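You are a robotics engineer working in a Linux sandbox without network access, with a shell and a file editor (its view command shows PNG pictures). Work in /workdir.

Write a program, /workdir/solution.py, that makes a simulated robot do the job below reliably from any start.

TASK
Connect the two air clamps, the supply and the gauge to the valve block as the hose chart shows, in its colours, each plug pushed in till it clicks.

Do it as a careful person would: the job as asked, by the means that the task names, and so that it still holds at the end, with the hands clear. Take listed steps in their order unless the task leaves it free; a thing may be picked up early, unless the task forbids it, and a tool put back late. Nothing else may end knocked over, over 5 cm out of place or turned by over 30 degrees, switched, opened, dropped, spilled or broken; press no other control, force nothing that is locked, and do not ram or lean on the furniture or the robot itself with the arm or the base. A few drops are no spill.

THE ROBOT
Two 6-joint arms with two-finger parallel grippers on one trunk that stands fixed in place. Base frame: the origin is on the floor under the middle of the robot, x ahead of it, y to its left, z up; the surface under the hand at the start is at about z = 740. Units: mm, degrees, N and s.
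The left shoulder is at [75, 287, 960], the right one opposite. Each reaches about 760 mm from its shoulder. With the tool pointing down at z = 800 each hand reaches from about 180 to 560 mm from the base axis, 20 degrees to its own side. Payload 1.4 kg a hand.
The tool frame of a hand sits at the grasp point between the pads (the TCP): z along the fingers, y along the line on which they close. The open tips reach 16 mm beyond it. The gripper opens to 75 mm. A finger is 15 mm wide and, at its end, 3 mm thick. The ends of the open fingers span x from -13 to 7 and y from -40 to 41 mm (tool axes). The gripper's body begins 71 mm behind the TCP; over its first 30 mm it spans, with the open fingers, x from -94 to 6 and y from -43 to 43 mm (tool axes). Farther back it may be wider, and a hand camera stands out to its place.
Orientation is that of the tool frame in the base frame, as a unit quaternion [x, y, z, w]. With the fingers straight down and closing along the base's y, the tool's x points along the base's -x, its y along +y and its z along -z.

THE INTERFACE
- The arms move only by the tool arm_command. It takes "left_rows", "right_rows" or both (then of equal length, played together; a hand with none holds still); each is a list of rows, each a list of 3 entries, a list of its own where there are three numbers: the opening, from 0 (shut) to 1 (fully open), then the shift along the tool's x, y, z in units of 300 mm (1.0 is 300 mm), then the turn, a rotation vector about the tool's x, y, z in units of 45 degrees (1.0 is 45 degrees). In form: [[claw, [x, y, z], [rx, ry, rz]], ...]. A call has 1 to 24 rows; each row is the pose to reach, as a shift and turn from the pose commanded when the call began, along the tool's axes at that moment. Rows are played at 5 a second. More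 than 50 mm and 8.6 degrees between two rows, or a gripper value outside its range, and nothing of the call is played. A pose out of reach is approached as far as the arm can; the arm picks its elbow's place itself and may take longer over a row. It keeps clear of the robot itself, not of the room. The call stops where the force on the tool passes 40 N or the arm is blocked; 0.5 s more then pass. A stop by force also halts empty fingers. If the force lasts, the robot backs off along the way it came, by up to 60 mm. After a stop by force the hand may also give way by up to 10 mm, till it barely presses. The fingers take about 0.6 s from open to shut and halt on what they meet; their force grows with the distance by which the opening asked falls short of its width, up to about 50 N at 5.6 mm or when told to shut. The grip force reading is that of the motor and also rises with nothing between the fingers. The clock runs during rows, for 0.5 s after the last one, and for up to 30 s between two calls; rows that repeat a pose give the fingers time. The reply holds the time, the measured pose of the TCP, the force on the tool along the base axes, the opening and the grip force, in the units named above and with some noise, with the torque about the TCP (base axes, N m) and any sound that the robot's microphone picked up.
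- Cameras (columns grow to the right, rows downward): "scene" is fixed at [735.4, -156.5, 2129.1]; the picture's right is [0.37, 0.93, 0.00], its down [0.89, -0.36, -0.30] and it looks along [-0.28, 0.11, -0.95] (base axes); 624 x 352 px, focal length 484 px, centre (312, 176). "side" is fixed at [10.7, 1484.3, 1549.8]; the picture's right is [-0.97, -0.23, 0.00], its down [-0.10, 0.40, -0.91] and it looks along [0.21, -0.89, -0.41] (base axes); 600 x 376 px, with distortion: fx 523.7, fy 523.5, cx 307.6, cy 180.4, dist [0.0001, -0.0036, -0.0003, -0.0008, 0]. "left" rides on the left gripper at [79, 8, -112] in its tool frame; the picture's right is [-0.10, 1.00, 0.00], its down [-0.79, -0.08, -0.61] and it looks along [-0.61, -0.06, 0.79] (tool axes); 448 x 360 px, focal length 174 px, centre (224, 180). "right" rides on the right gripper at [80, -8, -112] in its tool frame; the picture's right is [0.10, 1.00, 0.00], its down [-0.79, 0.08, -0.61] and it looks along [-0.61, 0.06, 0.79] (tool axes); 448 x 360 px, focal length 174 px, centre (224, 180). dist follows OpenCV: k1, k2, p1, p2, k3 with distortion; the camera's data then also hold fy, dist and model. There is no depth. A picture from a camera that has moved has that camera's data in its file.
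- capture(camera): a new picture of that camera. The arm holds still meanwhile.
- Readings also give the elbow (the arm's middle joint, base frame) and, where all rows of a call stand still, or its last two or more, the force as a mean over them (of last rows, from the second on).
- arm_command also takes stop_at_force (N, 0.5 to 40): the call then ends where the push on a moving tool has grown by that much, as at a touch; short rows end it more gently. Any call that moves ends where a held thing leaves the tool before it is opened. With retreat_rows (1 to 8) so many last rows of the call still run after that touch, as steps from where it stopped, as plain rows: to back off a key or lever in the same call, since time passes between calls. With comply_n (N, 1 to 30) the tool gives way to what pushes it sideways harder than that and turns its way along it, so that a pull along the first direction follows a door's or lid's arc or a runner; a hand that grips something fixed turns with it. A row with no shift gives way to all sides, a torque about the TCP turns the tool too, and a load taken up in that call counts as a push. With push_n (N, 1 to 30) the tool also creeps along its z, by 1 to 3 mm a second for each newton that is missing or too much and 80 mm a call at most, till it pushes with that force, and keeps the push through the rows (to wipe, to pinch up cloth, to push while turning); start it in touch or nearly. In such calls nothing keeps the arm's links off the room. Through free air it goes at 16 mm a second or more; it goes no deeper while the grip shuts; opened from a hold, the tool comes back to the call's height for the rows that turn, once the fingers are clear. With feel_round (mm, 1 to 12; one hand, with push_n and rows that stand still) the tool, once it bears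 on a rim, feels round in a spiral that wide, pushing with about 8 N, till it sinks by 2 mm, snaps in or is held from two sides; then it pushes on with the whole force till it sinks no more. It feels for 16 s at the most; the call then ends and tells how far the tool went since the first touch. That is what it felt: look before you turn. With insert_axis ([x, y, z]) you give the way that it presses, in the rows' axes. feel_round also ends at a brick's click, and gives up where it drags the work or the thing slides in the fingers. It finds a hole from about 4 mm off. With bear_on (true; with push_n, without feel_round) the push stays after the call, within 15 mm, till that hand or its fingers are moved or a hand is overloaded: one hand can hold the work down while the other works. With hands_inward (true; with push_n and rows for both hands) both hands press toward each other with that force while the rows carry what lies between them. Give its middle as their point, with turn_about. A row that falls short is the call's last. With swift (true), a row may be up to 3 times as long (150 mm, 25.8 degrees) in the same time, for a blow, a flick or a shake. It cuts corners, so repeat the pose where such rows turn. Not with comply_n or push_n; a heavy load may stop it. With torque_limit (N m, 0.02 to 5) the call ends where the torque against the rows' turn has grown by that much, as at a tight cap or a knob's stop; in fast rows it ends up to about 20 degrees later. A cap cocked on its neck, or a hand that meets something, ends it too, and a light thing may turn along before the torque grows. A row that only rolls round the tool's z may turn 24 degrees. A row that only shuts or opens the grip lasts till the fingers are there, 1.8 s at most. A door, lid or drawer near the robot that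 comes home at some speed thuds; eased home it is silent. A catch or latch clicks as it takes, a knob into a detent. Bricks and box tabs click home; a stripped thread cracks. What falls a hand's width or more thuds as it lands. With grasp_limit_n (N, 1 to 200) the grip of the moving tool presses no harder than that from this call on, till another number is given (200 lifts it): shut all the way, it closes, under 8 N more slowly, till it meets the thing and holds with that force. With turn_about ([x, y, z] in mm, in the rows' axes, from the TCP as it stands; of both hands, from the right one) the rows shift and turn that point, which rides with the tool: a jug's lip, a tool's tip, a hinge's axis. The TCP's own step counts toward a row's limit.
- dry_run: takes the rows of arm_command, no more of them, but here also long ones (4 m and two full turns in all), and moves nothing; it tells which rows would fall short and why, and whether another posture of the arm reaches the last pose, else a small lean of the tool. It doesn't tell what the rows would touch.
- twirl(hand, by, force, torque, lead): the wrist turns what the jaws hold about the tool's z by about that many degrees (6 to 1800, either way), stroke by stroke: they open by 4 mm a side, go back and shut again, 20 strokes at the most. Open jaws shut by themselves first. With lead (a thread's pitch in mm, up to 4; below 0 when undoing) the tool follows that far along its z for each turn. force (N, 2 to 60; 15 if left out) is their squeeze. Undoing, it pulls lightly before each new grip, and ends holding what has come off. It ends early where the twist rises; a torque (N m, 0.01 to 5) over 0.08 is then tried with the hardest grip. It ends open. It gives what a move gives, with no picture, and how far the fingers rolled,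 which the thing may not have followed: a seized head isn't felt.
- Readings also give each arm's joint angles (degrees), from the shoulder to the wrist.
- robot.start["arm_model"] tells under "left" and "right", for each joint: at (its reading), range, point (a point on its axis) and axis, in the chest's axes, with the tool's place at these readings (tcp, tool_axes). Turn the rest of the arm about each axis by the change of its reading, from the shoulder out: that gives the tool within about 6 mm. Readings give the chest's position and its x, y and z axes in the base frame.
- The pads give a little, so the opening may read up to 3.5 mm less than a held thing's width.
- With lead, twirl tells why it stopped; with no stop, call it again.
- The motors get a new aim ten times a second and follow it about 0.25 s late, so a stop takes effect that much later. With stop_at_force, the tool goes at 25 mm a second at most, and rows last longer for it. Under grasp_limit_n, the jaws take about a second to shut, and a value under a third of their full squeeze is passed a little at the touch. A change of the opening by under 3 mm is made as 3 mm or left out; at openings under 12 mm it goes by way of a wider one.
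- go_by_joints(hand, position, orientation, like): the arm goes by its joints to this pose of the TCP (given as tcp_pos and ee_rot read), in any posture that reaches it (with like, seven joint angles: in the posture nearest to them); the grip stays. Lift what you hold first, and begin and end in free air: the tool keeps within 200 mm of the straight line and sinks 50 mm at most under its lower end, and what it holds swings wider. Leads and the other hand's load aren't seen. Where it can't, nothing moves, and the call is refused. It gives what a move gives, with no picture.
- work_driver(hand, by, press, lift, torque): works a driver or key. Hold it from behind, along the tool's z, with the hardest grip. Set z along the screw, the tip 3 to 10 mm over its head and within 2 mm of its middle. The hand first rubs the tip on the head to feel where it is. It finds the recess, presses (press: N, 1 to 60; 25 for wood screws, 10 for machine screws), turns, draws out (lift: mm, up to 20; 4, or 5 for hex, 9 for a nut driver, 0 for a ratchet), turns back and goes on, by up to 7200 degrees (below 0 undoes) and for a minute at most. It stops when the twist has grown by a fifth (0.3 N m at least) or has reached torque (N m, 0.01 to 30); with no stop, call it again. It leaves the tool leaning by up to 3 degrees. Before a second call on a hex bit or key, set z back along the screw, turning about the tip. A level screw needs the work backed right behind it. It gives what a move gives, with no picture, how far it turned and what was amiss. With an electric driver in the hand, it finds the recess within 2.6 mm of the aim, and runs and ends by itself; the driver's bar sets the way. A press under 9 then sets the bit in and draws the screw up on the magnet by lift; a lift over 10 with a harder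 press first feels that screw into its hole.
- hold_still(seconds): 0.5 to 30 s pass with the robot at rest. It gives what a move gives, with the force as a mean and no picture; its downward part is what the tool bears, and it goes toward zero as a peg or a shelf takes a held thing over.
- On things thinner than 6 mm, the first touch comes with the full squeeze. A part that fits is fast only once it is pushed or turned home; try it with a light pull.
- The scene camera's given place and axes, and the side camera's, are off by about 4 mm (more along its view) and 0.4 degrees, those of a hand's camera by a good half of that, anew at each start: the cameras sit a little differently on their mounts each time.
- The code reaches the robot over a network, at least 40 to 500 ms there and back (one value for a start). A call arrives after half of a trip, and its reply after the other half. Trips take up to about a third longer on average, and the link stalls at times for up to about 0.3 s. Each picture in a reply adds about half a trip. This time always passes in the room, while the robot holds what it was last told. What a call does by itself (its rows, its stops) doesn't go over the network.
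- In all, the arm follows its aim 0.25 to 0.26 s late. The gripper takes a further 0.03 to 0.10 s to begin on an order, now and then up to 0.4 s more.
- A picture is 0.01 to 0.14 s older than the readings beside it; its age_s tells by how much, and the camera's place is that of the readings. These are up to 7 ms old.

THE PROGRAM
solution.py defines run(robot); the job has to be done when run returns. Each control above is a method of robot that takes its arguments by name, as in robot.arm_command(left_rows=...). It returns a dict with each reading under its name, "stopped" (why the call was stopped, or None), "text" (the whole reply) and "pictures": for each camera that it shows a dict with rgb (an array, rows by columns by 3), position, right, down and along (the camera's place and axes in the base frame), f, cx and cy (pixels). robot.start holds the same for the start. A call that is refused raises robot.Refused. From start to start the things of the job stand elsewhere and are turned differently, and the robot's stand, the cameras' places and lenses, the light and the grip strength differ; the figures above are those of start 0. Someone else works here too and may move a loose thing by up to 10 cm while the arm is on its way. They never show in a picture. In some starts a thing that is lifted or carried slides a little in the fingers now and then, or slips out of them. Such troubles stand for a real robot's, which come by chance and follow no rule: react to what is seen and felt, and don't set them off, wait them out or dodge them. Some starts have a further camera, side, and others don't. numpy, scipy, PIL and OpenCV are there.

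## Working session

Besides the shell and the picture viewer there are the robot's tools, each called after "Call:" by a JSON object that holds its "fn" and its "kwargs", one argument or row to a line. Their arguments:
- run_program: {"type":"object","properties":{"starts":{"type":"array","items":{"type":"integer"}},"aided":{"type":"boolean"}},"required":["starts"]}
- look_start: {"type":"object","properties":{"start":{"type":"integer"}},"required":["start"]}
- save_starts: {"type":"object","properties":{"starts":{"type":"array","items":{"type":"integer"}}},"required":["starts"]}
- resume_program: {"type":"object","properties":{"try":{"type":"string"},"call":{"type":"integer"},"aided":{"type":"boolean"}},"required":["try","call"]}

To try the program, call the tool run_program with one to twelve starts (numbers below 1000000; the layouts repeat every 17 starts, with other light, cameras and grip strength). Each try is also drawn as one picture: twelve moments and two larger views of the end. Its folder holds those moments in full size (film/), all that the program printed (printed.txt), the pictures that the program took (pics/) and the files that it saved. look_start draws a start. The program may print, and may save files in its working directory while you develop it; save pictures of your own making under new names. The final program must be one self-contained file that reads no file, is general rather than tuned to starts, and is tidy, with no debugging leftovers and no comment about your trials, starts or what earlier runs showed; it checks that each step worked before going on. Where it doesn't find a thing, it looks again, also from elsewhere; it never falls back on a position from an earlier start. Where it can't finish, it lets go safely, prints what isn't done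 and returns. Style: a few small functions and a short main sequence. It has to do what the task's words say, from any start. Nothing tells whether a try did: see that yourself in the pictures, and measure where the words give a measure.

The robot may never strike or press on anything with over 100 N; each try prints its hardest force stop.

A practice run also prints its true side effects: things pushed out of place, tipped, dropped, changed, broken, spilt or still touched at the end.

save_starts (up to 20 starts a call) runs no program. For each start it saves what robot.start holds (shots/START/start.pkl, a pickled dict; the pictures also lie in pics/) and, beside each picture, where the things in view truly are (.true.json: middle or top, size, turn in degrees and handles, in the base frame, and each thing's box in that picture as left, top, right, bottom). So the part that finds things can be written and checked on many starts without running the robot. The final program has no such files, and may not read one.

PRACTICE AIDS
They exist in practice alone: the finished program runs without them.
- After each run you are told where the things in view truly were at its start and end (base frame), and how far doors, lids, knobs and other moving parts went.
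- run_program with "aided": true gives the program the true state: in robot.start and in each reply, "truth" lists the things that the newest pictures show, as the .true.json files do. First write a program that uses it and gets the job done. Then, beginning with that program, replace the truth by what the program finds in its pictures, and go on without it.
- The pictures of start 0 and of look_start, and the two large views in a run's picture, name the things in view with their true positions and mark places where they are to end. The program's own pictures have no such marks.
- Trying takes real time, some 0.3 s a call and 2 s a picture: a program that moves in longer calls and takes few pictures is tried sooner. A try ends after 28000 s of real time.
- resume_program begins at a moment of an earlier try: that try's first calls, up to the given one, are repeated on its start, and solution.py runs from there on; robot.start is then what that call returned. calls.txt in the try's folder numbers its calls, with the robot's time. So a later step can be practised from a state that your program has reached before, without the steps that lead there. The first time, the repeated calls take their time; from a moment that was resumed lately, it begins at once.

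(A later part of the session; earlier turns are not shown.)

```bash
cd /workdir; ls; wc -l src/*.py; cat src/core.py
```

```text
__pycache__
ba.py
dev.py
head0.py
kin.py
lib.py
mk.sh
mont.py
pics
runs
shots
sm.py
solution.py
src
src_v0
src_v1
src_v2
src_v3
start0
t1.py
t10.py
t2.py
t3.py
t4.py
t5.py
t6.py
t7.py
t8.py
t9.py
t_det.py
t_reach.py
v.png
v0.png
v1.png
v2.png
  314 src/core.py
   92 src/dbg.py
   22 src/e1.py
   19 src/e10.py
   42 src/e11.py
   15 src/e2.py
   40 src/e3.py
   20 src/e4.py
   31 src/e5.py
   20 src/e6.py
   19 src/e7.py
   22 src/e8.py
   25 src/e9.py
  290 src/job.py
  123 src/plan.py
  197 src/plug.py
 1291 total
import functools
import itertools
import re
from dataclasses import dataclass

import cv2
import numpy as np
from scipy import ndimage as ndi
from scipy.optimize import least_squares
from scipy.spatial.transform import Rotation as Rot

TABLE_Z, PORT_Z = 740.0, 785.3
PORT_Y = np.array([346, 242, 198, 110, 66, 22, -22, -66, -110, -198, -242, -346.0])
PORTS = np.array([[0, y, PORT_Z] for y in PORT_Y])
PORT_NAMES = ["SUPPLY OUT", "A HOLD", "A FREE", *(f"valve {k}" for k in range(1, 7)), "B HOLD", "B FREE", "GAUGE IN"]
CHART = [("red", 2, 4), ("blue", 1, 5), ("yellow", 0, 3), ("red", 6, 10), ("blue", 7, 9), ("white", 8, 11)]
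NOSE, SLEEVE, SLEEVE_R, FERRULE, FERRULE_R, HOSE_R, HOSE_LENGTH = 28.0, 14.0, 7.5, 24.0, 4.75, 3.0, 375.0
COLOUR = {port: colour for colour, *ports in CHART for port in ports}
TILT, OPEN_GAP, REST_Z = 30.0, 26.0, TABLE_Z + SLEEVE_R
GRIP, SIGHT = np.array([[-14, 0, 10], [1, 0, -0.42]])
SLIP = 1.2
ROUNDS, STEPS = 3, 12
AHEAD, LEFT, UP = np.eye(3)
norm = np.linalg.norm


def turn(vector):
    return Rot.from_rotvec(vector, degrees=True).as_matrix()


def turn_of(matrix):
    return Rot.from_matrix(matrix).as_rotvec(degrees=True)


def grid(*axes):
    return np.stack(np.meshgrid(*axes, indexing="ij"), -1).reshape(-1, len(axes))


def tool_axes(yaw, tilt):
    """Fingers down, leaning forward by tilt, heading yaw."""
    return turn([0, 0, yaw]) @ turn([0, 180 - tilt, 0])


class View:
    """A colour-balanced picture and the pose of its camera."""

    def __init__(self, picture):
        rgb = picture["rgb"].astype(np.float32)
        total = rgb.sum(2) + 1
        grey = (np.ptp(rgb, axis=2) < 0.12 * total) & (total > 90) & (total < 600)
        self.rgb = rgb / (3 * np.median(rgb[grey] / total[grey, None], axis=0))
        self.place = np.array(picture["position"], float)
        self.axes = np.array([picture["right"], picture["down"], picture["along"]], float).T
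        self.f = picture["f"]
        self.centre = np.array([picture["cx"], picture["cy"]]) - 0.5

    def project(self, points):
        local = (np.asarray(points) - self.place) @ self.axes
        return local[..., :2] / np.maximum(local[..., 2:], 1) * self.f + self.centre

    def at_height(self, pixels, z):
        flat = (np.asarray(pixels, float) - self.centre) / self.f
        rays = flat @ self.axes[:, :2].T + self.axes[:, 2]
        return self.place + rays * (z - self.place[2]) / np.minimum(rays[..., 2:], -0.01)


def find_bores(view):
    """Pixel centres of dark spots that are ringed by brass."""
    r, g, b = cv2.GaussianBlur(view.rgb, (0, 0), 0.6).transpose(2, 0, 1)
    brass = np.clip(np.minimum(r - b, 3 * (g - b)) * (r > 0.98 * g) / (r + 15), 0, 0.55)

    def around(image, radius):
        image = cv2.GaussianBlur(image, (0, 0), radius / 6)
        shifts = [np.float32([[1, 0, radius * np.cos(a)], [0, 1, radius * np.sin(a)]])
                  for a in np.arange(12) * np.pi / 6]
        return np.sort([cv2.warpAffine(image, s, image.shape[::-1]) for s in shifts], axis=0)

    radii = (3, 3.8, 4.8, 6, 7.5, 9.5)
    scores = np.array([around(brass, k)[1] * np.clip(
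        1 - cv2.GaussianBlur(r, (0, 0), k / 5) / (around(r, k)[2] + 1), 0, 1) for k in radii])
    best, bores = scores.max(0), []
    for v, u in zip(*np.nonzero((best == ndi.maximum_filter(best, 9)) & (best > 0.07))):
        radius = radii[scores[:, v, u].argmax()]
        k = int(1.2 * radius) + 1
        if min(u, v) < k or u + k >= r.shape[1] or v + k >= r.shape[0]:
            continue
        vs, us = np.mgrid[v - k:v + k + 1, u - k:u + k + 1]
        patch, centre = view.rgb[vs, us, 0], np.array([u, v], float)
        for _ in range(4):
            d = np.hypot(us - centre[0], vs - centre[1]) / radius
            ring, dark = np.median(patch[abs(d - 1) < 0.2]), patch[d < 0.5].min()
            weight = np.clip(0.8 * ring + 0.2 * dark - patch, 0, 0.6 * abs(ring - dark))
            weight = weight * np.clip((0.8 - d) * radius + 0.5, 0, 1) + 1e-6
            centre = np.array([(weight * us).sum(), (weight * vs).sum()]) / weight.sum()
        bores.append(centre)
    return np.array(bores).reshape(-1, 2)


def match_row(bores):
    """Pairs (port, pixel) if the bores show the row's spacing unmistakably."""
    bores = bores[np.argsort(-bores[:, 0])]
    found = set()
    for picks in itertools.combinations(range(len(bores)), 3):
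        if min(np.diff(picks)) < 2 or picks[2] - picks[0] < len(bores) - 4:
            continue
        (u0, v0), _, (u2, v2) = bores[list(picks)]
        us = bores[list(picks), 0]
        for ports in itertools.combinations(range(len(PORT_Y)), 3):
            y = PORT_Y[list(ports)]
            a, b, c = np.linalg.lstsq(np.c_[y, np.ones(3), -us * y], us, rcond=None)[0]
            u = (a * PORT_Y + b) / (c * PORT_Y + 1)
            gaps = norm(np.c_[u, v0 + (u - u0) * (v2 - v0) / (u2 - u0)][:, None] - bores, axis=2)
            if abs(c) < 1.5e-3:
                found.add(tuple((k, gaps[k].argmin()) for k in np.nonzero(gaps.min(1) < 1.2)[0]))
    ranked = sorted(found, key=len, reverse=True)
    if not ranked or len(ranked[0]) < 7:
        return []
    if any(len(k) >= len(ranked[0]) and not set(k) & set(ranked[0]) for k in ranked):
        return []
    return [(port, bores[i]) for port, i in ranked[0]]


class Row:
    """Kalman estimate of the row of ports (x, y, yaw) and of the errors in both arms' readings.

    An arm's errors are six joint offsets, a shift of the tool, and a slack that changes as it moves.
    """

    ARM_SIGMA = np.array([0.7, 1.2, 1.5, 3, 1.2, 2.5, 5, 4, 5, 1.3, 1.3, 1.3, 0.3, 0.6, 0.3])

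    def __init__(self):
        self.state = np.r_[500.0, np.zeros(32)]
        self.cov = np.diag(np.r_[200, 200, 6, self.ARM_SIGMA, self.ARM_SIGMA] ** 2)
        self.filled = set()

    def forget_slack(self, own, travel):
        keep, slack = np.exp(-travel / 150), np.arange(own.stop - 6, own.stop)
        self.state[slack] *= keep
        self.cov[slack] *= keep
        self.cov[:, slack] *= keep
        self.cov[slack, slack] += (1 - keep ** 2) * self.ARM_SIGMA[-6:] ** 2

    def update(self, predict, pairs):
        """Takes in the pairs (port, pixel) that agree with predict(state) and returns their ports."""
        whiten = np.linalg.inv(np.linalg.cholesky(self.cov))
        while pairs:
            ports, pixels = [k for k, _ in pairs], np.array([pixel for _, pixel in pairs])
            fit = least_squares(lambda x: np.r_[whiten @ (x - self.state), (predict(x)[ports] - pixels).ravel() / 0.25],
                                self.state, method="lm")
            miss = norm(fit.fun[len(fit.x):].reshape(-1, 2), axis=1)
            if miss.max() < 2.5 and norm(fit.fun[:len(fit.x)]) < 6:
                self.state, self.cov = fit.x, np.linalg.inv(fit.jac.T @ fit.jac)
                return ports
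            del pairs[miss.argmax()]
        return []


class Arm:
    """One soft-jointed arm. Its poses are true ones in the row's frame, unless they are called read."""

    STIFFNESS = np.array([80, 80, 80, 10, 10, 10.0])
    FRICTION, BACKLASH = np.array([0.4, 1.3, 1.0]), 0.35
    WIDE, NARROW = np.array([[0.72, 1.8, 1.45, 1.35, 1.3, 1.0], [0.2, 0.85, 0.6, 0.6, 0.5, 0.4]])

    def __init__(self, robot, side, row):
        self.robot, self.side, self.row, self.reply = robot, side, row, robot.start
        self.sign, self.own = (1, slice(3, 18)) if side == "left" else (-1, slice(18, 33))
        model = robot.start["arm_model"][side]
        self.used = np.any(model["axis"], axis=1)
        self.joints = [np.array(model[key])[self.used] for key in ("axis", "point", "at")]
        self.tool = np.array(model["tcp"]), np.array(model["tool_axes"]).T
        self.gap, self.oriented, self.clicked, self.sides = OPEN_GAP, False, False, np.zeros(3)
        self.take(robot.start)
        self.aim = self.looked = self.reading

    def take(self, reply):
        self.reply, self.angles = reply, np.array(reply[f"{self.side}_joint angles"])[self.used]
        self.reading = np.array(reply[f"{self.side}_tcp_pos"]), Rot.from_quat(reply[f"{self.side}_ee_rot"]).as_matrix()
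        self.width = reply[f"{self.side}_finger_gap"]
        self.jacobian = self.chain(self.angles)[2]

    def chain(self, angles):
        """Read tool place, tool axes and Jacobian (per degree) at these joint angles."""
        R, t, lines = np.eye(3), np.zeros(3), []
        for axis, point, at, angle in zip(*self.joints, angles):
            axis, point = R @ axis, R @ point + t
            step = turn(axis * (angle - at))
            R, t = step @ R, step @ (t - point) + point
            lines.append((axis, point))
        tcp = R @ self.tool[0] + t
        jacobian = np.array([np.r_[np.radians(np.cross(axis, tcp - point)), axis] for axis, point in lines]).T
        return tcp + self.reply["chest position"], R @ self.tool[1], jacobian

    def correction(self, state):
        """The shift and the turn that take the read pose of the tool to the true one."""
        (p, R), own, back = self.reading, state[self.own], turn(-state[2] * UP)
        error = self.jacobian @ own[:6] + np.r_[R @ own[6:9], 0, 0, 0] + own[9:]
        return back @ (p + error[:3] - np.r_[state[:2], 0]), back @ turn(error[3:]), back

    def pose(self):
        p, twist, _ = self.correction(self.row.state)
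        return p, twist @ self.reading[1]

    def as_read(self, p, R):
        here, twist, back = self.correction(self.row.state)
        return self.reading[0] + (p - here) @ back, twist.T @ R

    def rows(self, poses):
        p, R = self.aim
        return {f"{self.side}_rows": [[self.gap / 75, list(R.T @ (q - p) / 300), list(turn_of(R.T @ S) / 45)] for q, S in poses]}

    def reaches(self, *poses):
        return not re.search(r"row \d+:", self.robot.dry_run(**self.rows([self.as_read(*pose) for pose in poses]))["text"])

    def serves(self, port):
        """Whether a port is this arm's: on its half of the row, which is divided a little towards the robot's middle."""
        return self.sign * (PORT_Y[port] + 0.4 * self.row.state[1]) > 0

    def look(self):
        """Takes a picture, refines the estimate by the bores in it and corrects its pose."""
        return self.register(self.robot.capture(camera=self.side)["pictures"][self.side])

    def register(self, picture):
        view, row, (tcp, R) = View(picture), self.row, self.reading
        place, axes = view.place, view.axes
        row.forget_slack(self.own, 20 + norm(tcp - self.looked[0]) + 3 * norm(turn_of(R @ self.looked[1].T)))
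        self.looked = tcp, R

        def predict(state):
            p, twist, _ = self.correction(state)
            view.place, view.axes = p + twist @ (place - tcp), twist @ axes
            return view.project(PORTS)

        bores, pairs = find_bores(view), []
        if not self.oriented:
            pairs = match_row(bores)
        elif len(bores):
            gaps = norm(predict(row.state)[:, None] - bores, axis=2)
            depth = (PORTS - view.place) @ view.axes[:, 2]
            pairs = [(k, bores[gaps[k].argmin()]) for k in range(len(gaps))
                     if depth[k] > 50 and gaps[k].min() * depth[k] / view.f < (4 if k in row.filled else 14)]
        view.ports = row.update(predict, pairs)
        row.filled -= set(view.ports)
        self.oriented |= len(view.ports) > 5
        predict(row.state)
        view.tool, view.gap = self.pose(), self.width
        return view

    def play(self, poses, stride=42):
        """Plays read poses in as many rows and calls as it takes. Tells whether it got through."""
        steps, (p0, R0) = [], self.aim
        for p, R in poses:
            twist = turn_of(R @ R0.T)
            n = int(1 + max(norm(p - p0) / stride, norm(twist) / 8.4))
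            steps += [(p0 + (p - p0) * k / n, turn(twist * k / n) @ R0) for k in range(1, n + 1)]
            p0, R0 = p, R
        for part in np.array_split(np.arange(len(steps)), (len(steps) + 23) // 24):
            self.take(self.robot.arm_command(**self.rows(steps[part[0]:part[-1] + 1])))
            halted = self.reply["stopped"] or "out of reach" in self.reply["text"]
            self.aim = self.reading if halted else steps[part[-1]]
            self.clicked |= bool(re.search(r"heard:.*(snap|click)", self.reply["text"]))
            if halted:
                return False
        return True

    def move(self, *poses, stride=42):
        """Goes through the poses and comes to rest."""
        return self.play([self.as_read(*pose) for pose in poses + poses[-1:]], stride)

    def bent(self, pose, offset):
        """A read pose near the present one, with the joints turned on by these offsets."""
        (p, R), (tcp, axes, _), (q, S, _) = pose, self.chain(self.angles), self.chain(self.angles + offset)
        return p + q - tcp, S @ axes.T @ R

    def strain(self, places, R, offsets, forces=0.0):
        """Plays one row for each place. On top, the joints are told these offsets and, for the held plug to push
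        ahead with these forces, as much more as they bend under them."""
        J, ahead = self.jacobian, turn(self.row.state[2] * UP)[:, 0]
        give = np.degrees(np.degrees(J[:3].T @ ahead) + J[3:].T @ np.cross(-GRIP, ahead)) / self.STIFFNESS / 1000
        offsets = offsets + np.multiply.outer(forces, give)
        return self.play([self.bent(self.as_read(place, R), offset) for place, offset in zip(places, offsets)], 49)

    def creep(self, tip, goal):
        """Brings a point of the tool to a near goal by the three big joints, allowing for their friction and backlash."""
        (p, R), J = self.pose(), self.jacobian[:, :3]
        levers = J[:3] + np.radians(np.cross(J[3:].T, self.reading[1] @ tip)).T
        steps = np.linalg.solve(levers, turn(self.row.state[2] * UP) @ (goal - p - R @ tip))
        sides = np.where(abs(steps) > [0.12, 0.3, 0.3], np.sign(steps), self.sides)
        idle = self.BACKLASH * (sides - self.sides) * [0.5, 0, 0]
        offsets = self.FRICTION * (sides - self.sides) + idle + np.outer([0.25, 0.5, 0.75, 1, 1], steps * (steps * sides > 0))
        self.row.state[self.own][9:12] -= J[:3] @ idle
        self.sides = sides
        self.play([self.bent(self.aim, np.r_[offset, 0, 0, 0]) for offset in offsets], 49)

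    def dither(self, count, swings):
        """Joint offsets that swing to and fro to loosen the friction (1 is wide, 0 narrow) and hardly move the tool aside."""
        signs, rows = grid([1], *[[1, -1]] * 5), np.arange(count)
        signs = signs[norm(signs * self.WIDE @ self.jacobian[1:3].T, axis=1).argmin()]
        sides = (-1) ** (rows // 2) * (rows < count - 1)
        return sides[:, None] * signs * (self.NARROW + np.multiply.outer(swings, self.WIDE - self.NARROW))

    def wobble(self, p, R):
        """Goes to a pose with a dying wobble, which leaves no joint held off it by friction.

        Later moves count from where the tool has come to rest, which makes up for the arm's sag.
        """
        self.strain([p] * 19, R, self.dither(19, 1 - np.arange(19) // 2 / 8))
        self.sides = np.zeros(3)
        if norm(self.aim[0] - self.reading[0]) < 14:
            self.aim = self.reading

    def grip(self, gap):
        self.gap = gap
        self.play([self.aim] * 2)
```

```bash
cd /workdir; cat src/plug.py
```

```text
@dataclass(eq=False)
class Plug:
    """A plug's colour, the middle of its sleeve, and its axes (x towards the nose)."""

    colour: str
    centre: np.ndarray
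    axes: np.ndarray
    score: float = 1.0
    port: int = None
    mate: "Plug" = None

    def at(self, along, aside=0.0, up=0.0):
        return self.centre + np.stack(np.broadcast_arrays(along, aside, up), -1) @ self.axes.T

    @property
    def yaw(self):
        return np.degrees(np.arctan2(self.axes[1, 0], self.axes[0, 0]))

    @property
    def dip(self):
        return -np.degrees(np.arcsin(self.axes[2, 0]))

    @property
    def lowest(self):
        """How high its lowest point is over the table."""
        return self.at([NOSE - 1, SLEEVE, -SLEEVE], 0, [-4, -SLEEVE_R, -SLEEVE_R])[:, 2].min() - TABLE_Z


def sample(image, pixels):
    return ndi.map_coordinates(image, np.moveaxis(pixels[..., ::-1], -1, 0), order=1)


@functools.lru_cache(16)
def tint(view, colour):
    """How strongly each pixel shows a hose colour."""
    rgb = cv2.GaussianBlur(view.rgb, (0, 0), 0.5)
    r, g, b = rgb.transpose(2, 0, 1)
    if colour == "white":
        size = int(28 * view.f / max(view.place[2] - TABLE_Z, 120))
        return ndi.white_tophat(rgb.min(2), size)
    return {"red": r - g - abs(g - b), "blue": b - (r + g) / 2, "yellow": np.minimum(r, g) - b}[colour]


@functools.lru_cache(16)
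def cover(view, colour):
    """The share of each pixel that a hose or sleeve of this colour covers."""
    image = tint(view, colour)
    floor = 0.55 * np.median(view.rgb[:150]) * (2 if colour in ("white", "yellow") else 1)
    return np.clip(image / np.maximum(0.8 * ndi.maximum_filter(image, 7), floor), 0, 1)


def in_sight(view, points):
    """Which points are in the picture and not behind the fingers."""
    (tcp, R), pixels = view.tool, view.project(points)
    eye, ends = (view.place - tcp) @ R, (points - tcp) @ R
    _, y, z = np.moveaxis(eye + (ends - eye) * (eye[0] / np.maximum(eye[0] - ends[..., :1], 1)), -1, 0)
    aside = abs(y) - view.gap / 2
    covered = (z < -45) | (z < 18) & (aside > -2) & (aside < 4 + 0.5 * (16 - z))
    return ~covered & (abs(pixels - view.centre) < view.centre - 1).all(-1)


def find_plugs(view, colour, spots, dip=0.0):
    """Plugs that dip so at any of the spots: a thick sleeve, then a steel ferrule, then the hose."""
    image, steel = cover(view, colour), colour != "white"
    disc = grid([-3, 3], [-3, 3], [2])
    spots = spots[sample(image, view.project(spots[:, None] + disc)).min(1) > 0.55]
    headings = turn(np.outer(np.arange(-180, 180, 7.5), UP)) @ turn(dip * LEFT)
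    along = headings[:, :, 0]
    aside = np.cross(along, (view.place - spots)[:, None])
    aside /= norm(aside, axis=2, keepdims=True)
    frames = np.stack([along + 0 * aside, aside, np.cross(aside, along)], 2)

    def seen(*axes):
        return sample(image, view.project(spots[:, None, None] + grid(*axes) @ frames)).mean(2)

    scores = (seen([-11, -6, 0, 6, 11], [-5, 0, 5], [6]) ** 2 * np.minimum(1, 0.2 + seen([-30, -36, -42], [0], [3]))
              * (1 - 0.6 * seen([-9, 0, 9], [-11, 11], [0])) * (1 - 0.6 * seen([-22, -28], [-7.5, 7.5], [0]))
              * (1 - 0.7 * seen([24, 34], [-6, 6], [2])) * (1 - 0.5 * seen([38], [0], [2]))
              * (1 - steel * seen([-21, -18], [-2, 2], [4.5])))
    plugs = []
    for k in np.argsort(-scores.max(1)):
        if scores[k].max() > 0.22 and all(norm(spots[k] - plug.centre) > 13 for plug in plugs):
            plugs.append(Plug(colour, spots[k], headings[scores[k].argmax()], scores[k].max()))
    return plugs


def outline(eye, collar):
    """Points, tangents and inner points of the coloured outline, in the plug's own axes."""
    x = np.array([1.0, 0, 0])
    angles = np.arange(28) * np.pi / 14
    ring = np.c_[0 * angles, np.cos(angles), np.sin(angles)]
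    parts = []
    for end in (-1, 1):
        points = end * SLEEVE * x + SLEEVE_R * ring
        facing = ((eye - points) * ring).sum(1) > 0
        keep = facing != (end * eye[0] > SLEEVE)
        parts.append((points[keep], np.cross(x, ring)[keep], 0 * points[keep]))
    middle, reach = np.arctan2(eye[2], eye[1]), np.hypot(eye[1], eye[2])
    for radius, places in ((SLEEVE_R, np.linspace(-12, 12, 9)), (HOSE_R, np.linspace(-40, -31, 4))):
        for sign in (-1, 1):
            angle = middle + sign * np.arccos(min(1, radius / reach))
            inner = np.outer(places, x)
            parts.append((inner + radius * np.array([0, np.cos(angle), np.sin(angle)]), 0 * inner + x, inner))
    points, tangents, inner = map(np.concatenate, zip(*parts))
    rays = points[:, None] + np.linspace(0.01, 0.4, 40)[:, None] * (eye - points)[:, None]
    along, off = rays[..., 0], norm(rays[..., 1:], axis=2)
    hidden = ((along < -SLEEVE) & (along > -FERRULE - 10) & (off < FERRULE_R + 0.5)).any(1) & (points[:, 0] > -FERRULE)
    parts = [(points[~hidden], tangents[~hidden], inner[~hidden])]
    if collar and eye[0] < -3 * FERRULE:
        near = ring[ring @ eye > 0.6 * reach]
        parts.append((FERRULE_R * near - SLEEVE * x, np.cross(x, near), SLEEVE_R * near - SLEEVE * x))
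    return tuple(map(np.concatenate, zip(*parts)))


def find_edges(view, plug, slip, span):
    """The plug's outline points and, up to span pixels from where they show, the edges, their normals and weights."""
    points, tangents, inner = outline((view.place - plug.centre) @ plug.axes, plug.colour != "white")
    pixels, ahead, inside = (view.project(plug.at(*q.T)) + slip for q in (points, points + tangents, inner))
    normals = (ahead - pixels)[:, ::-1] * [1, -1]
    normals *= (np.sign(((inside - pixels) * normals).sum(1)) / (norm(normals, axis=1) + 1e-9))[:, None]
    image, offsets = tint(view, plug.colour), np.arange(-span, span + 0.05, 0.1)
    line = pixels[:, None] + offsets[:, None] * normals[:, None]
    rise = sample(image, line + 0.7 * normals[:, None]) - sample(image, line - 0.7 * normals[:, None])
    best, strength = (rise * np.exp(-0.4 * (offsets / span) ** 2)).argmax(1), rise.max(1)
    weight = np.clip(strength / (0.5 * max(np.percentile(strength, 70), 0.1 * np.ptp(image)) + 5), 0, 1)
    return points, line[np.arange(len(line)), best], normals, weight


def fit_plug(views, guess, sigma, spans=(5, 3, 2, 1.5), start=0.0, lying=False):
    """Refines a plug on its outline (sigma: along, aside, up, dip, yaw); the score is the share of it seen.

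    Views after the first may be off by a few pixels. A lying plug is taken to touch the table, within sigma.
    """
    state = np.r_[start, np.zeros(2 + 2 * len(views))]

    def posed(state):
        plug = Plug(guess.colour, guess.at(*state[:3]), guess.axes @ turn([0, *state[3:5]]))
        return plug, np.r_[0, 0, state[5:]].reshape(-1, 2)

    def misses(plug, slips):
        return [((view.project(plug.centre + points @ plug.axes.T) + slip - edges) * normals).sum(1)
                for view, slip, (points, edges, normals, _) in zip(views, slips, found)]

    def residual(state):
        plug, slips = posed(state)
        miss, prior = np.concatenate(misses(plug, slips)) / (0.25 * span), state[:5] / sigma
        if lying:
            prior[2] = plug.lowest / sigma[2]
        return np.r_[prior, state[5:] / SLIP, weights * np.sign(miss) * np.sqrt(np.log1p(miss ** 2))]

    for span in spans:
        plug, slips = posed(state)
        found = [find_edges(view, plug, slip, span) for view, slip in zip(views, slips)]
        weights = np.concatenate([weight for *_, weight in found])
        state = least_squares(residual, state, method="lm", xtol=1e-3, ftol=1e-3).x
    plug, slips = posed(state)
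    plug.shares = [np.mean((abs(miss) < 0.7) & (weight > 0.5)) for miss, (*_, weight) in zip(misses(plug, slips), found)]
    plug.slips = slips
    plug.score = np.mean(plug.shares)
    return plug


def trace_half(view, image, plug, steps=31, beam=300):
    """The likeliest ways from a plug to the middle of its hose, best first: paths, last headings and costs."""
    starts, bends = grid(np.arange(-4, 4.1, 1), np.arange(-12, 12.1, 4)), np.arange(-20, 20.1, 4)
    paths, yaws = plug.at(-FERRULE, starts[:, :1]), plug.yaw + 180 + starts[:, 1]
    costs, last = ((starts / [4, 12]) ** 2).sum(1), np.zeros(len(starts))
    stride, rise = HOSE_LENGTH / 2 / steps, paths[0, 0, 2] - TABLE_Z - HOSE_R
    for k in range(1, steps + 1):
        old, new = np.divmod(np.arange(len(paths) * len(bends)), len(bends))
        costs = costs[old] + (bends[new] / 30) ** 2 + ((bends[new] - last[old]) / 16) ** 2
        yaws, last = yaws[old] + bends[new], bends[new]
        points = paths[old, -1] + stride * np.c_[np.cos(np.radians(yaws)), np.sin(np.radians(yaws)), 0 * yaws]
        points[:, 2] = TABLE_Z + HOSE_R + rise * np.exp(-(k * stride / 165) ** 2)
        costs += np.where(in_sight(view, points), 1 - sample(image, view.project(points)), 0.25)
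        order = np.argsort(costs)
        cells = np.round(np.c_[points[order, :2] / 2, yaws[order] / 8]) @ [1e6, 1e3, 1]
        keep = order[np.sort(np.unique(cells, return_index=True)[1])[:beam]]
        paths = np.concatenate([paths[old[keep]], points[keep, None]], 1)
        yaws, last, costs = yaws[keep], last[keep], costs[keep]
    return paths, np.radians(yaws), costs


def link_costs(view, plugs):
    """For each two plugs of one colour, how badly a hose of the known length between them fits the picture."""
    image, halves, links = cover(view, plugs[0].colour), [], np.zeros((len(plugs), len(plugs)))
    for plug in plugs:
        paths, yaws, costs = trace_half(view, image, plug)
        halves.append((view.at_height(view.project(paths[:, -1]), TABLE_Z + HOSE_R) @ [1, 1j, 0], yaws, costs))
    for i, j in itertools.combinations(range(len(plugs)), 2):
        (p, a, cost_p), (q, b, cost_q) = halves[i], halves[j]
        gap = (q - p[:, None]) * np.exp(-1j * a)[:, None]
        misfit = (gap.real / 7) ** 2 + (gap.imag / 4) ** 2 + (1 + np.cos(b - a[:, None])) / 0.04
        links[i, j] = links[j, i] = min(40, (cost_p[:, None] + cost_q + misfit).min())
    return links
```

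```bash
cd /workdir; cat src/plan.py
```

```text
def seated(port):
    return Plug(COLOUR[port], PORTS[port] - SLEEVE * AHEAD, np.eye(3), port=port)


def loose_plugs(views, colour, filled):
    """The plugs of one colour on the table, flat or with their hose propped up, the surest first."""
    guesses, fitted, plugs = [], [seated(port) for port in filled if COLOUR[port] == colour], []
    for view, dip in itertools.product(views, (0, 24)):
        spots = grid(np.arange(-330, 30, 2.5), np.arange(-650, 650, 2.5), [REST_Z + dip / 4])
        guesses += [(view, guess) for guess in find_plugs(view, colour, spots[in_sight(view, spots)], dip)]
    for view, guess in sorted(guesses, key=lambda pair: -pair[1].score / norm(pair[0].place - pair[1].centre)):
        known = [view.at_height(view.project(other.centre), guess.centre[2]) for other in fitted + plugs]
        if all(norm(place - guess.centre) > 14 for place in known):
            others = [other for other in views if other is not view and in_sight(other, guess.at([-25, 0, 14], 0, 4)).all()]
            plug = fit_plug([view, *others], guess, np.array([4, 4, 1.5, 10, 8]), (4, 3, 2, 1.5), lying=True)
            if plug.score > 0.55 and all(norm(plug.centre - other.centre) > 13 for other in plugs):
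                plug.score *= guess.score ** 0.5
                plugs.append(plug)
    return sorted(plugs, key=lambda plug: -plug.score)


def pair_up(view, ends, complete):
    """The pairs of ends that clearly belong to one hose each."""
    links = link_costs(view, ends) - (28 if complete else 16)
    pairs = [pair for pair in itertools.combinations(range(len(ends)), 2) if links[pair] < 0]
    choices = [(), *zip(pairs), *(two for two in itertools.combinations(pairs, 2) if not set(two[0]) & set(two[1]))]
    costs = np.array([sum(links[pair] for pair in choice) for choice in choices])
    likely = [set(choice) for choice, cost in zip(choices, costs) if cost < costs.min() + 4]
    return [(ends[i], ends[j]) for i, j in set.intersection(*likely)]


def assign_ports(views, colour, filled):
    """The loose plugs of one colour; those whose hose can be followed get their mate and their port."""
    routes = [ports for c, *ports in CHART if c == colour and not filled.issuperset(ports)]
    ends = [seated(port) for route in routes for port in route if port in filled]
    loose = loose_plugs(views, colour, filled)[:2 * len(routes) + 1 - len(ends)] if routes else []
    ends += loose
    if len(routes) == 1 and len(ends) == 2 and loose:
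        hoses = [ends]
    else:
        hoses = pair_up(views[0], ends, len(ends) >= 2 * len(routes)) if loose else []
    hoses.sort(key=lambda hose: -hose[0].centre[1] - hose[1].centre[1])
    fresh = [route for route in routes if filled.isdisjoint(route)]
    for k, (one, other) in enumerate(hoses):
        one.mate, other.mate = other, one
        if one.port is not None and other.port is None:
            other.port = next(sum(route) - one.port for route in routes if one.port in route)
        elif one.port is None and fresh:
            on_left = k == 0 if len(hoses) == 2 else one.centre[1] + other.centre[1] > 0
            swap = (other.centre - one.centre) @ (one.axes[:, 1] + other.axes[:, 1]) > 0
            one.port, other.port = fresh.pop(0 if on_left else -1)[::-1 if swap else 1]
    return loose


def raised(port, curved=True):
    """Where a plug fitted at this port and the first half of its hose will hang."""
    other = next(sum(ports) - port for _, *ports in CHART if port in ports)
    across, angles = (PORT_Y[other] - PORT_Y[port]) / 2, np.linspace(0, np.pi / 2, 30)
    deep = np.sqrt(2 * (HOSE_LENGTH / np.pi) ** 2 - across ** 2)
    hose = seated(port).at(-FERRULE - deep * np.sin(angles), curved * across * (1 - np.cos(angles)), -12 * angles ** 2)
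    return np.r_[seated(port).at(np.arange(-20, 15, 7)), hose]


def cramp(plug, hoses, shifts=np.zeros(3)):
    """How much raised hoses (0 to 1) are in the way of fingers that take this plug, were it shifted so."""
    local = (hoses - plug.centre - shifts[..., None, :]) @ turn(plug.yaw * UP)
    along = abs(local[..., 0] - GRIP[0] - 3 + np.tan(np.radians(TILT)) * (hoses[:, 2] - REST_Z - GRIP[2]))
    room = np.interp(hoses[:, 0], [-90, -50], [26, 46])
    return (np.clip((26 - along) / 10, 0, 1) * np.clip((room - abs(local[..., 1])) / 10, 0, 1)).max(-1, initial=0)


class Scene:
    """What one survey shows: the loose plugs and the raised hoses of the fitted ones."""

    def __init__(self, views, filled, missed):
        self.views, self.filled, self.missed = views, filled, missed
        colours = sorted(set(COLOUR.values()))
        self.covers = [np.max([cover(view, colour) for colour in colours], axis=0) for view in views]
        self.plugs = [plug for colour in colours for plug in assign_ports(views, colour, filled)]
        self.hoses = np.zeros((0, 3))
        for port in filled:
            path = trace_half(views[0], cover(views[0], COLOUR[port]), seated(port), beam=100)[0][0]
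            self.hoses = np.r_[self.hoses, raised(port)[:5], path]

    def effort(self, plug, along=0):
        """How hard it is to take a plug so far along its axis: what hangs above, what lies beside it, earlier misses."""
        feet = plug.at(*grid(np.arange(-14, 7, 3) + along, [-16, -14, -12, 12, 14, 16], [-3]).T)
        slants = [abs((view.place - plug.centre) @ plug.axes[:, 1]) / (view.place[2] - TABLE_Z)
                  + norm(view.place - plug.centre) / 500 - 3 * in_sight(view, feet).mean() for view in self.views]
        k = np.argmin(slants)
        lying = np.mean(sample(self.covers[k], self.views[k].project(feet)) > 0.5)
        misses = sum(norm(spot - plug.at(along)) < 10 for spot in self.missed)
        return 1.5 * cramp(plug, self.hoses, along * plug.axes[:, 0]) + 2 * lying + 0.7 * misses

    def harms(self, plug):
        """For each other loose plug, how much more it would be buried once this one is fitted."""
        hose = raised(plug.port, curved=plug.mate.port in self.filled)
        return {other: max(0, cramp(other, hose) - cramp(other, self.hoses)) for other in self.plugs if other is not plug}

    def cost(self, plug):
        y, mate = plug.centre[1], plug.mate.centre[1]
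        twists = plug.mate.port not in self.filled and (mate - y) * (mate - PORT_Y[plug.port]) < 0
        return self.effort(plug) + sum(self.harms(plug).values()) + 2 * twists

    def free_spots(self, plug, urgent):
        """Places to lay a plug down, best first: off other plugs, and clear of hoses now and later."""
        level = Plug(plug.colour, np.zeros(3), np.eye(3))
        spots = grid([-120, -100, -80], plug.centre[1] + np.arange(-132, 133, 4), [REST_Z])
        way = abs(spots[:, 1] - plug.centre[1])
        costs = 3 * cramp(level, self.hoses, spots) + way / 200 + abs(spots[:, 0] + 95) / 200
        costs += 4 * cramp(plug, self.hoses) * np.clip((way - 45) / 40, 0, 2)
        for port in set(range(len(PORTS))) - self.filled - {plug.port}:
            hose = np.r_[raised(port), raised(port, curved=False)]
            costs += (2 if port == urgent else 0.5) * cramp(level, hose, spots)
        for other in self.plugs:
            if other is not plug:
                gaps = abs(spots[:, None] - other.at(np.arange(-25, 30, 10)))
                costs += 2 * (np.clip((32 - gaps[..., 1]) / 10, 0, 1) * (gaps[..., 0] < 38)).max(1)
        if plug.port is not None:
            costs += abs(spots[:, 1] - PORT_Y[plug.port]) / 400
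        return spots[np.argsort(costs)]
```

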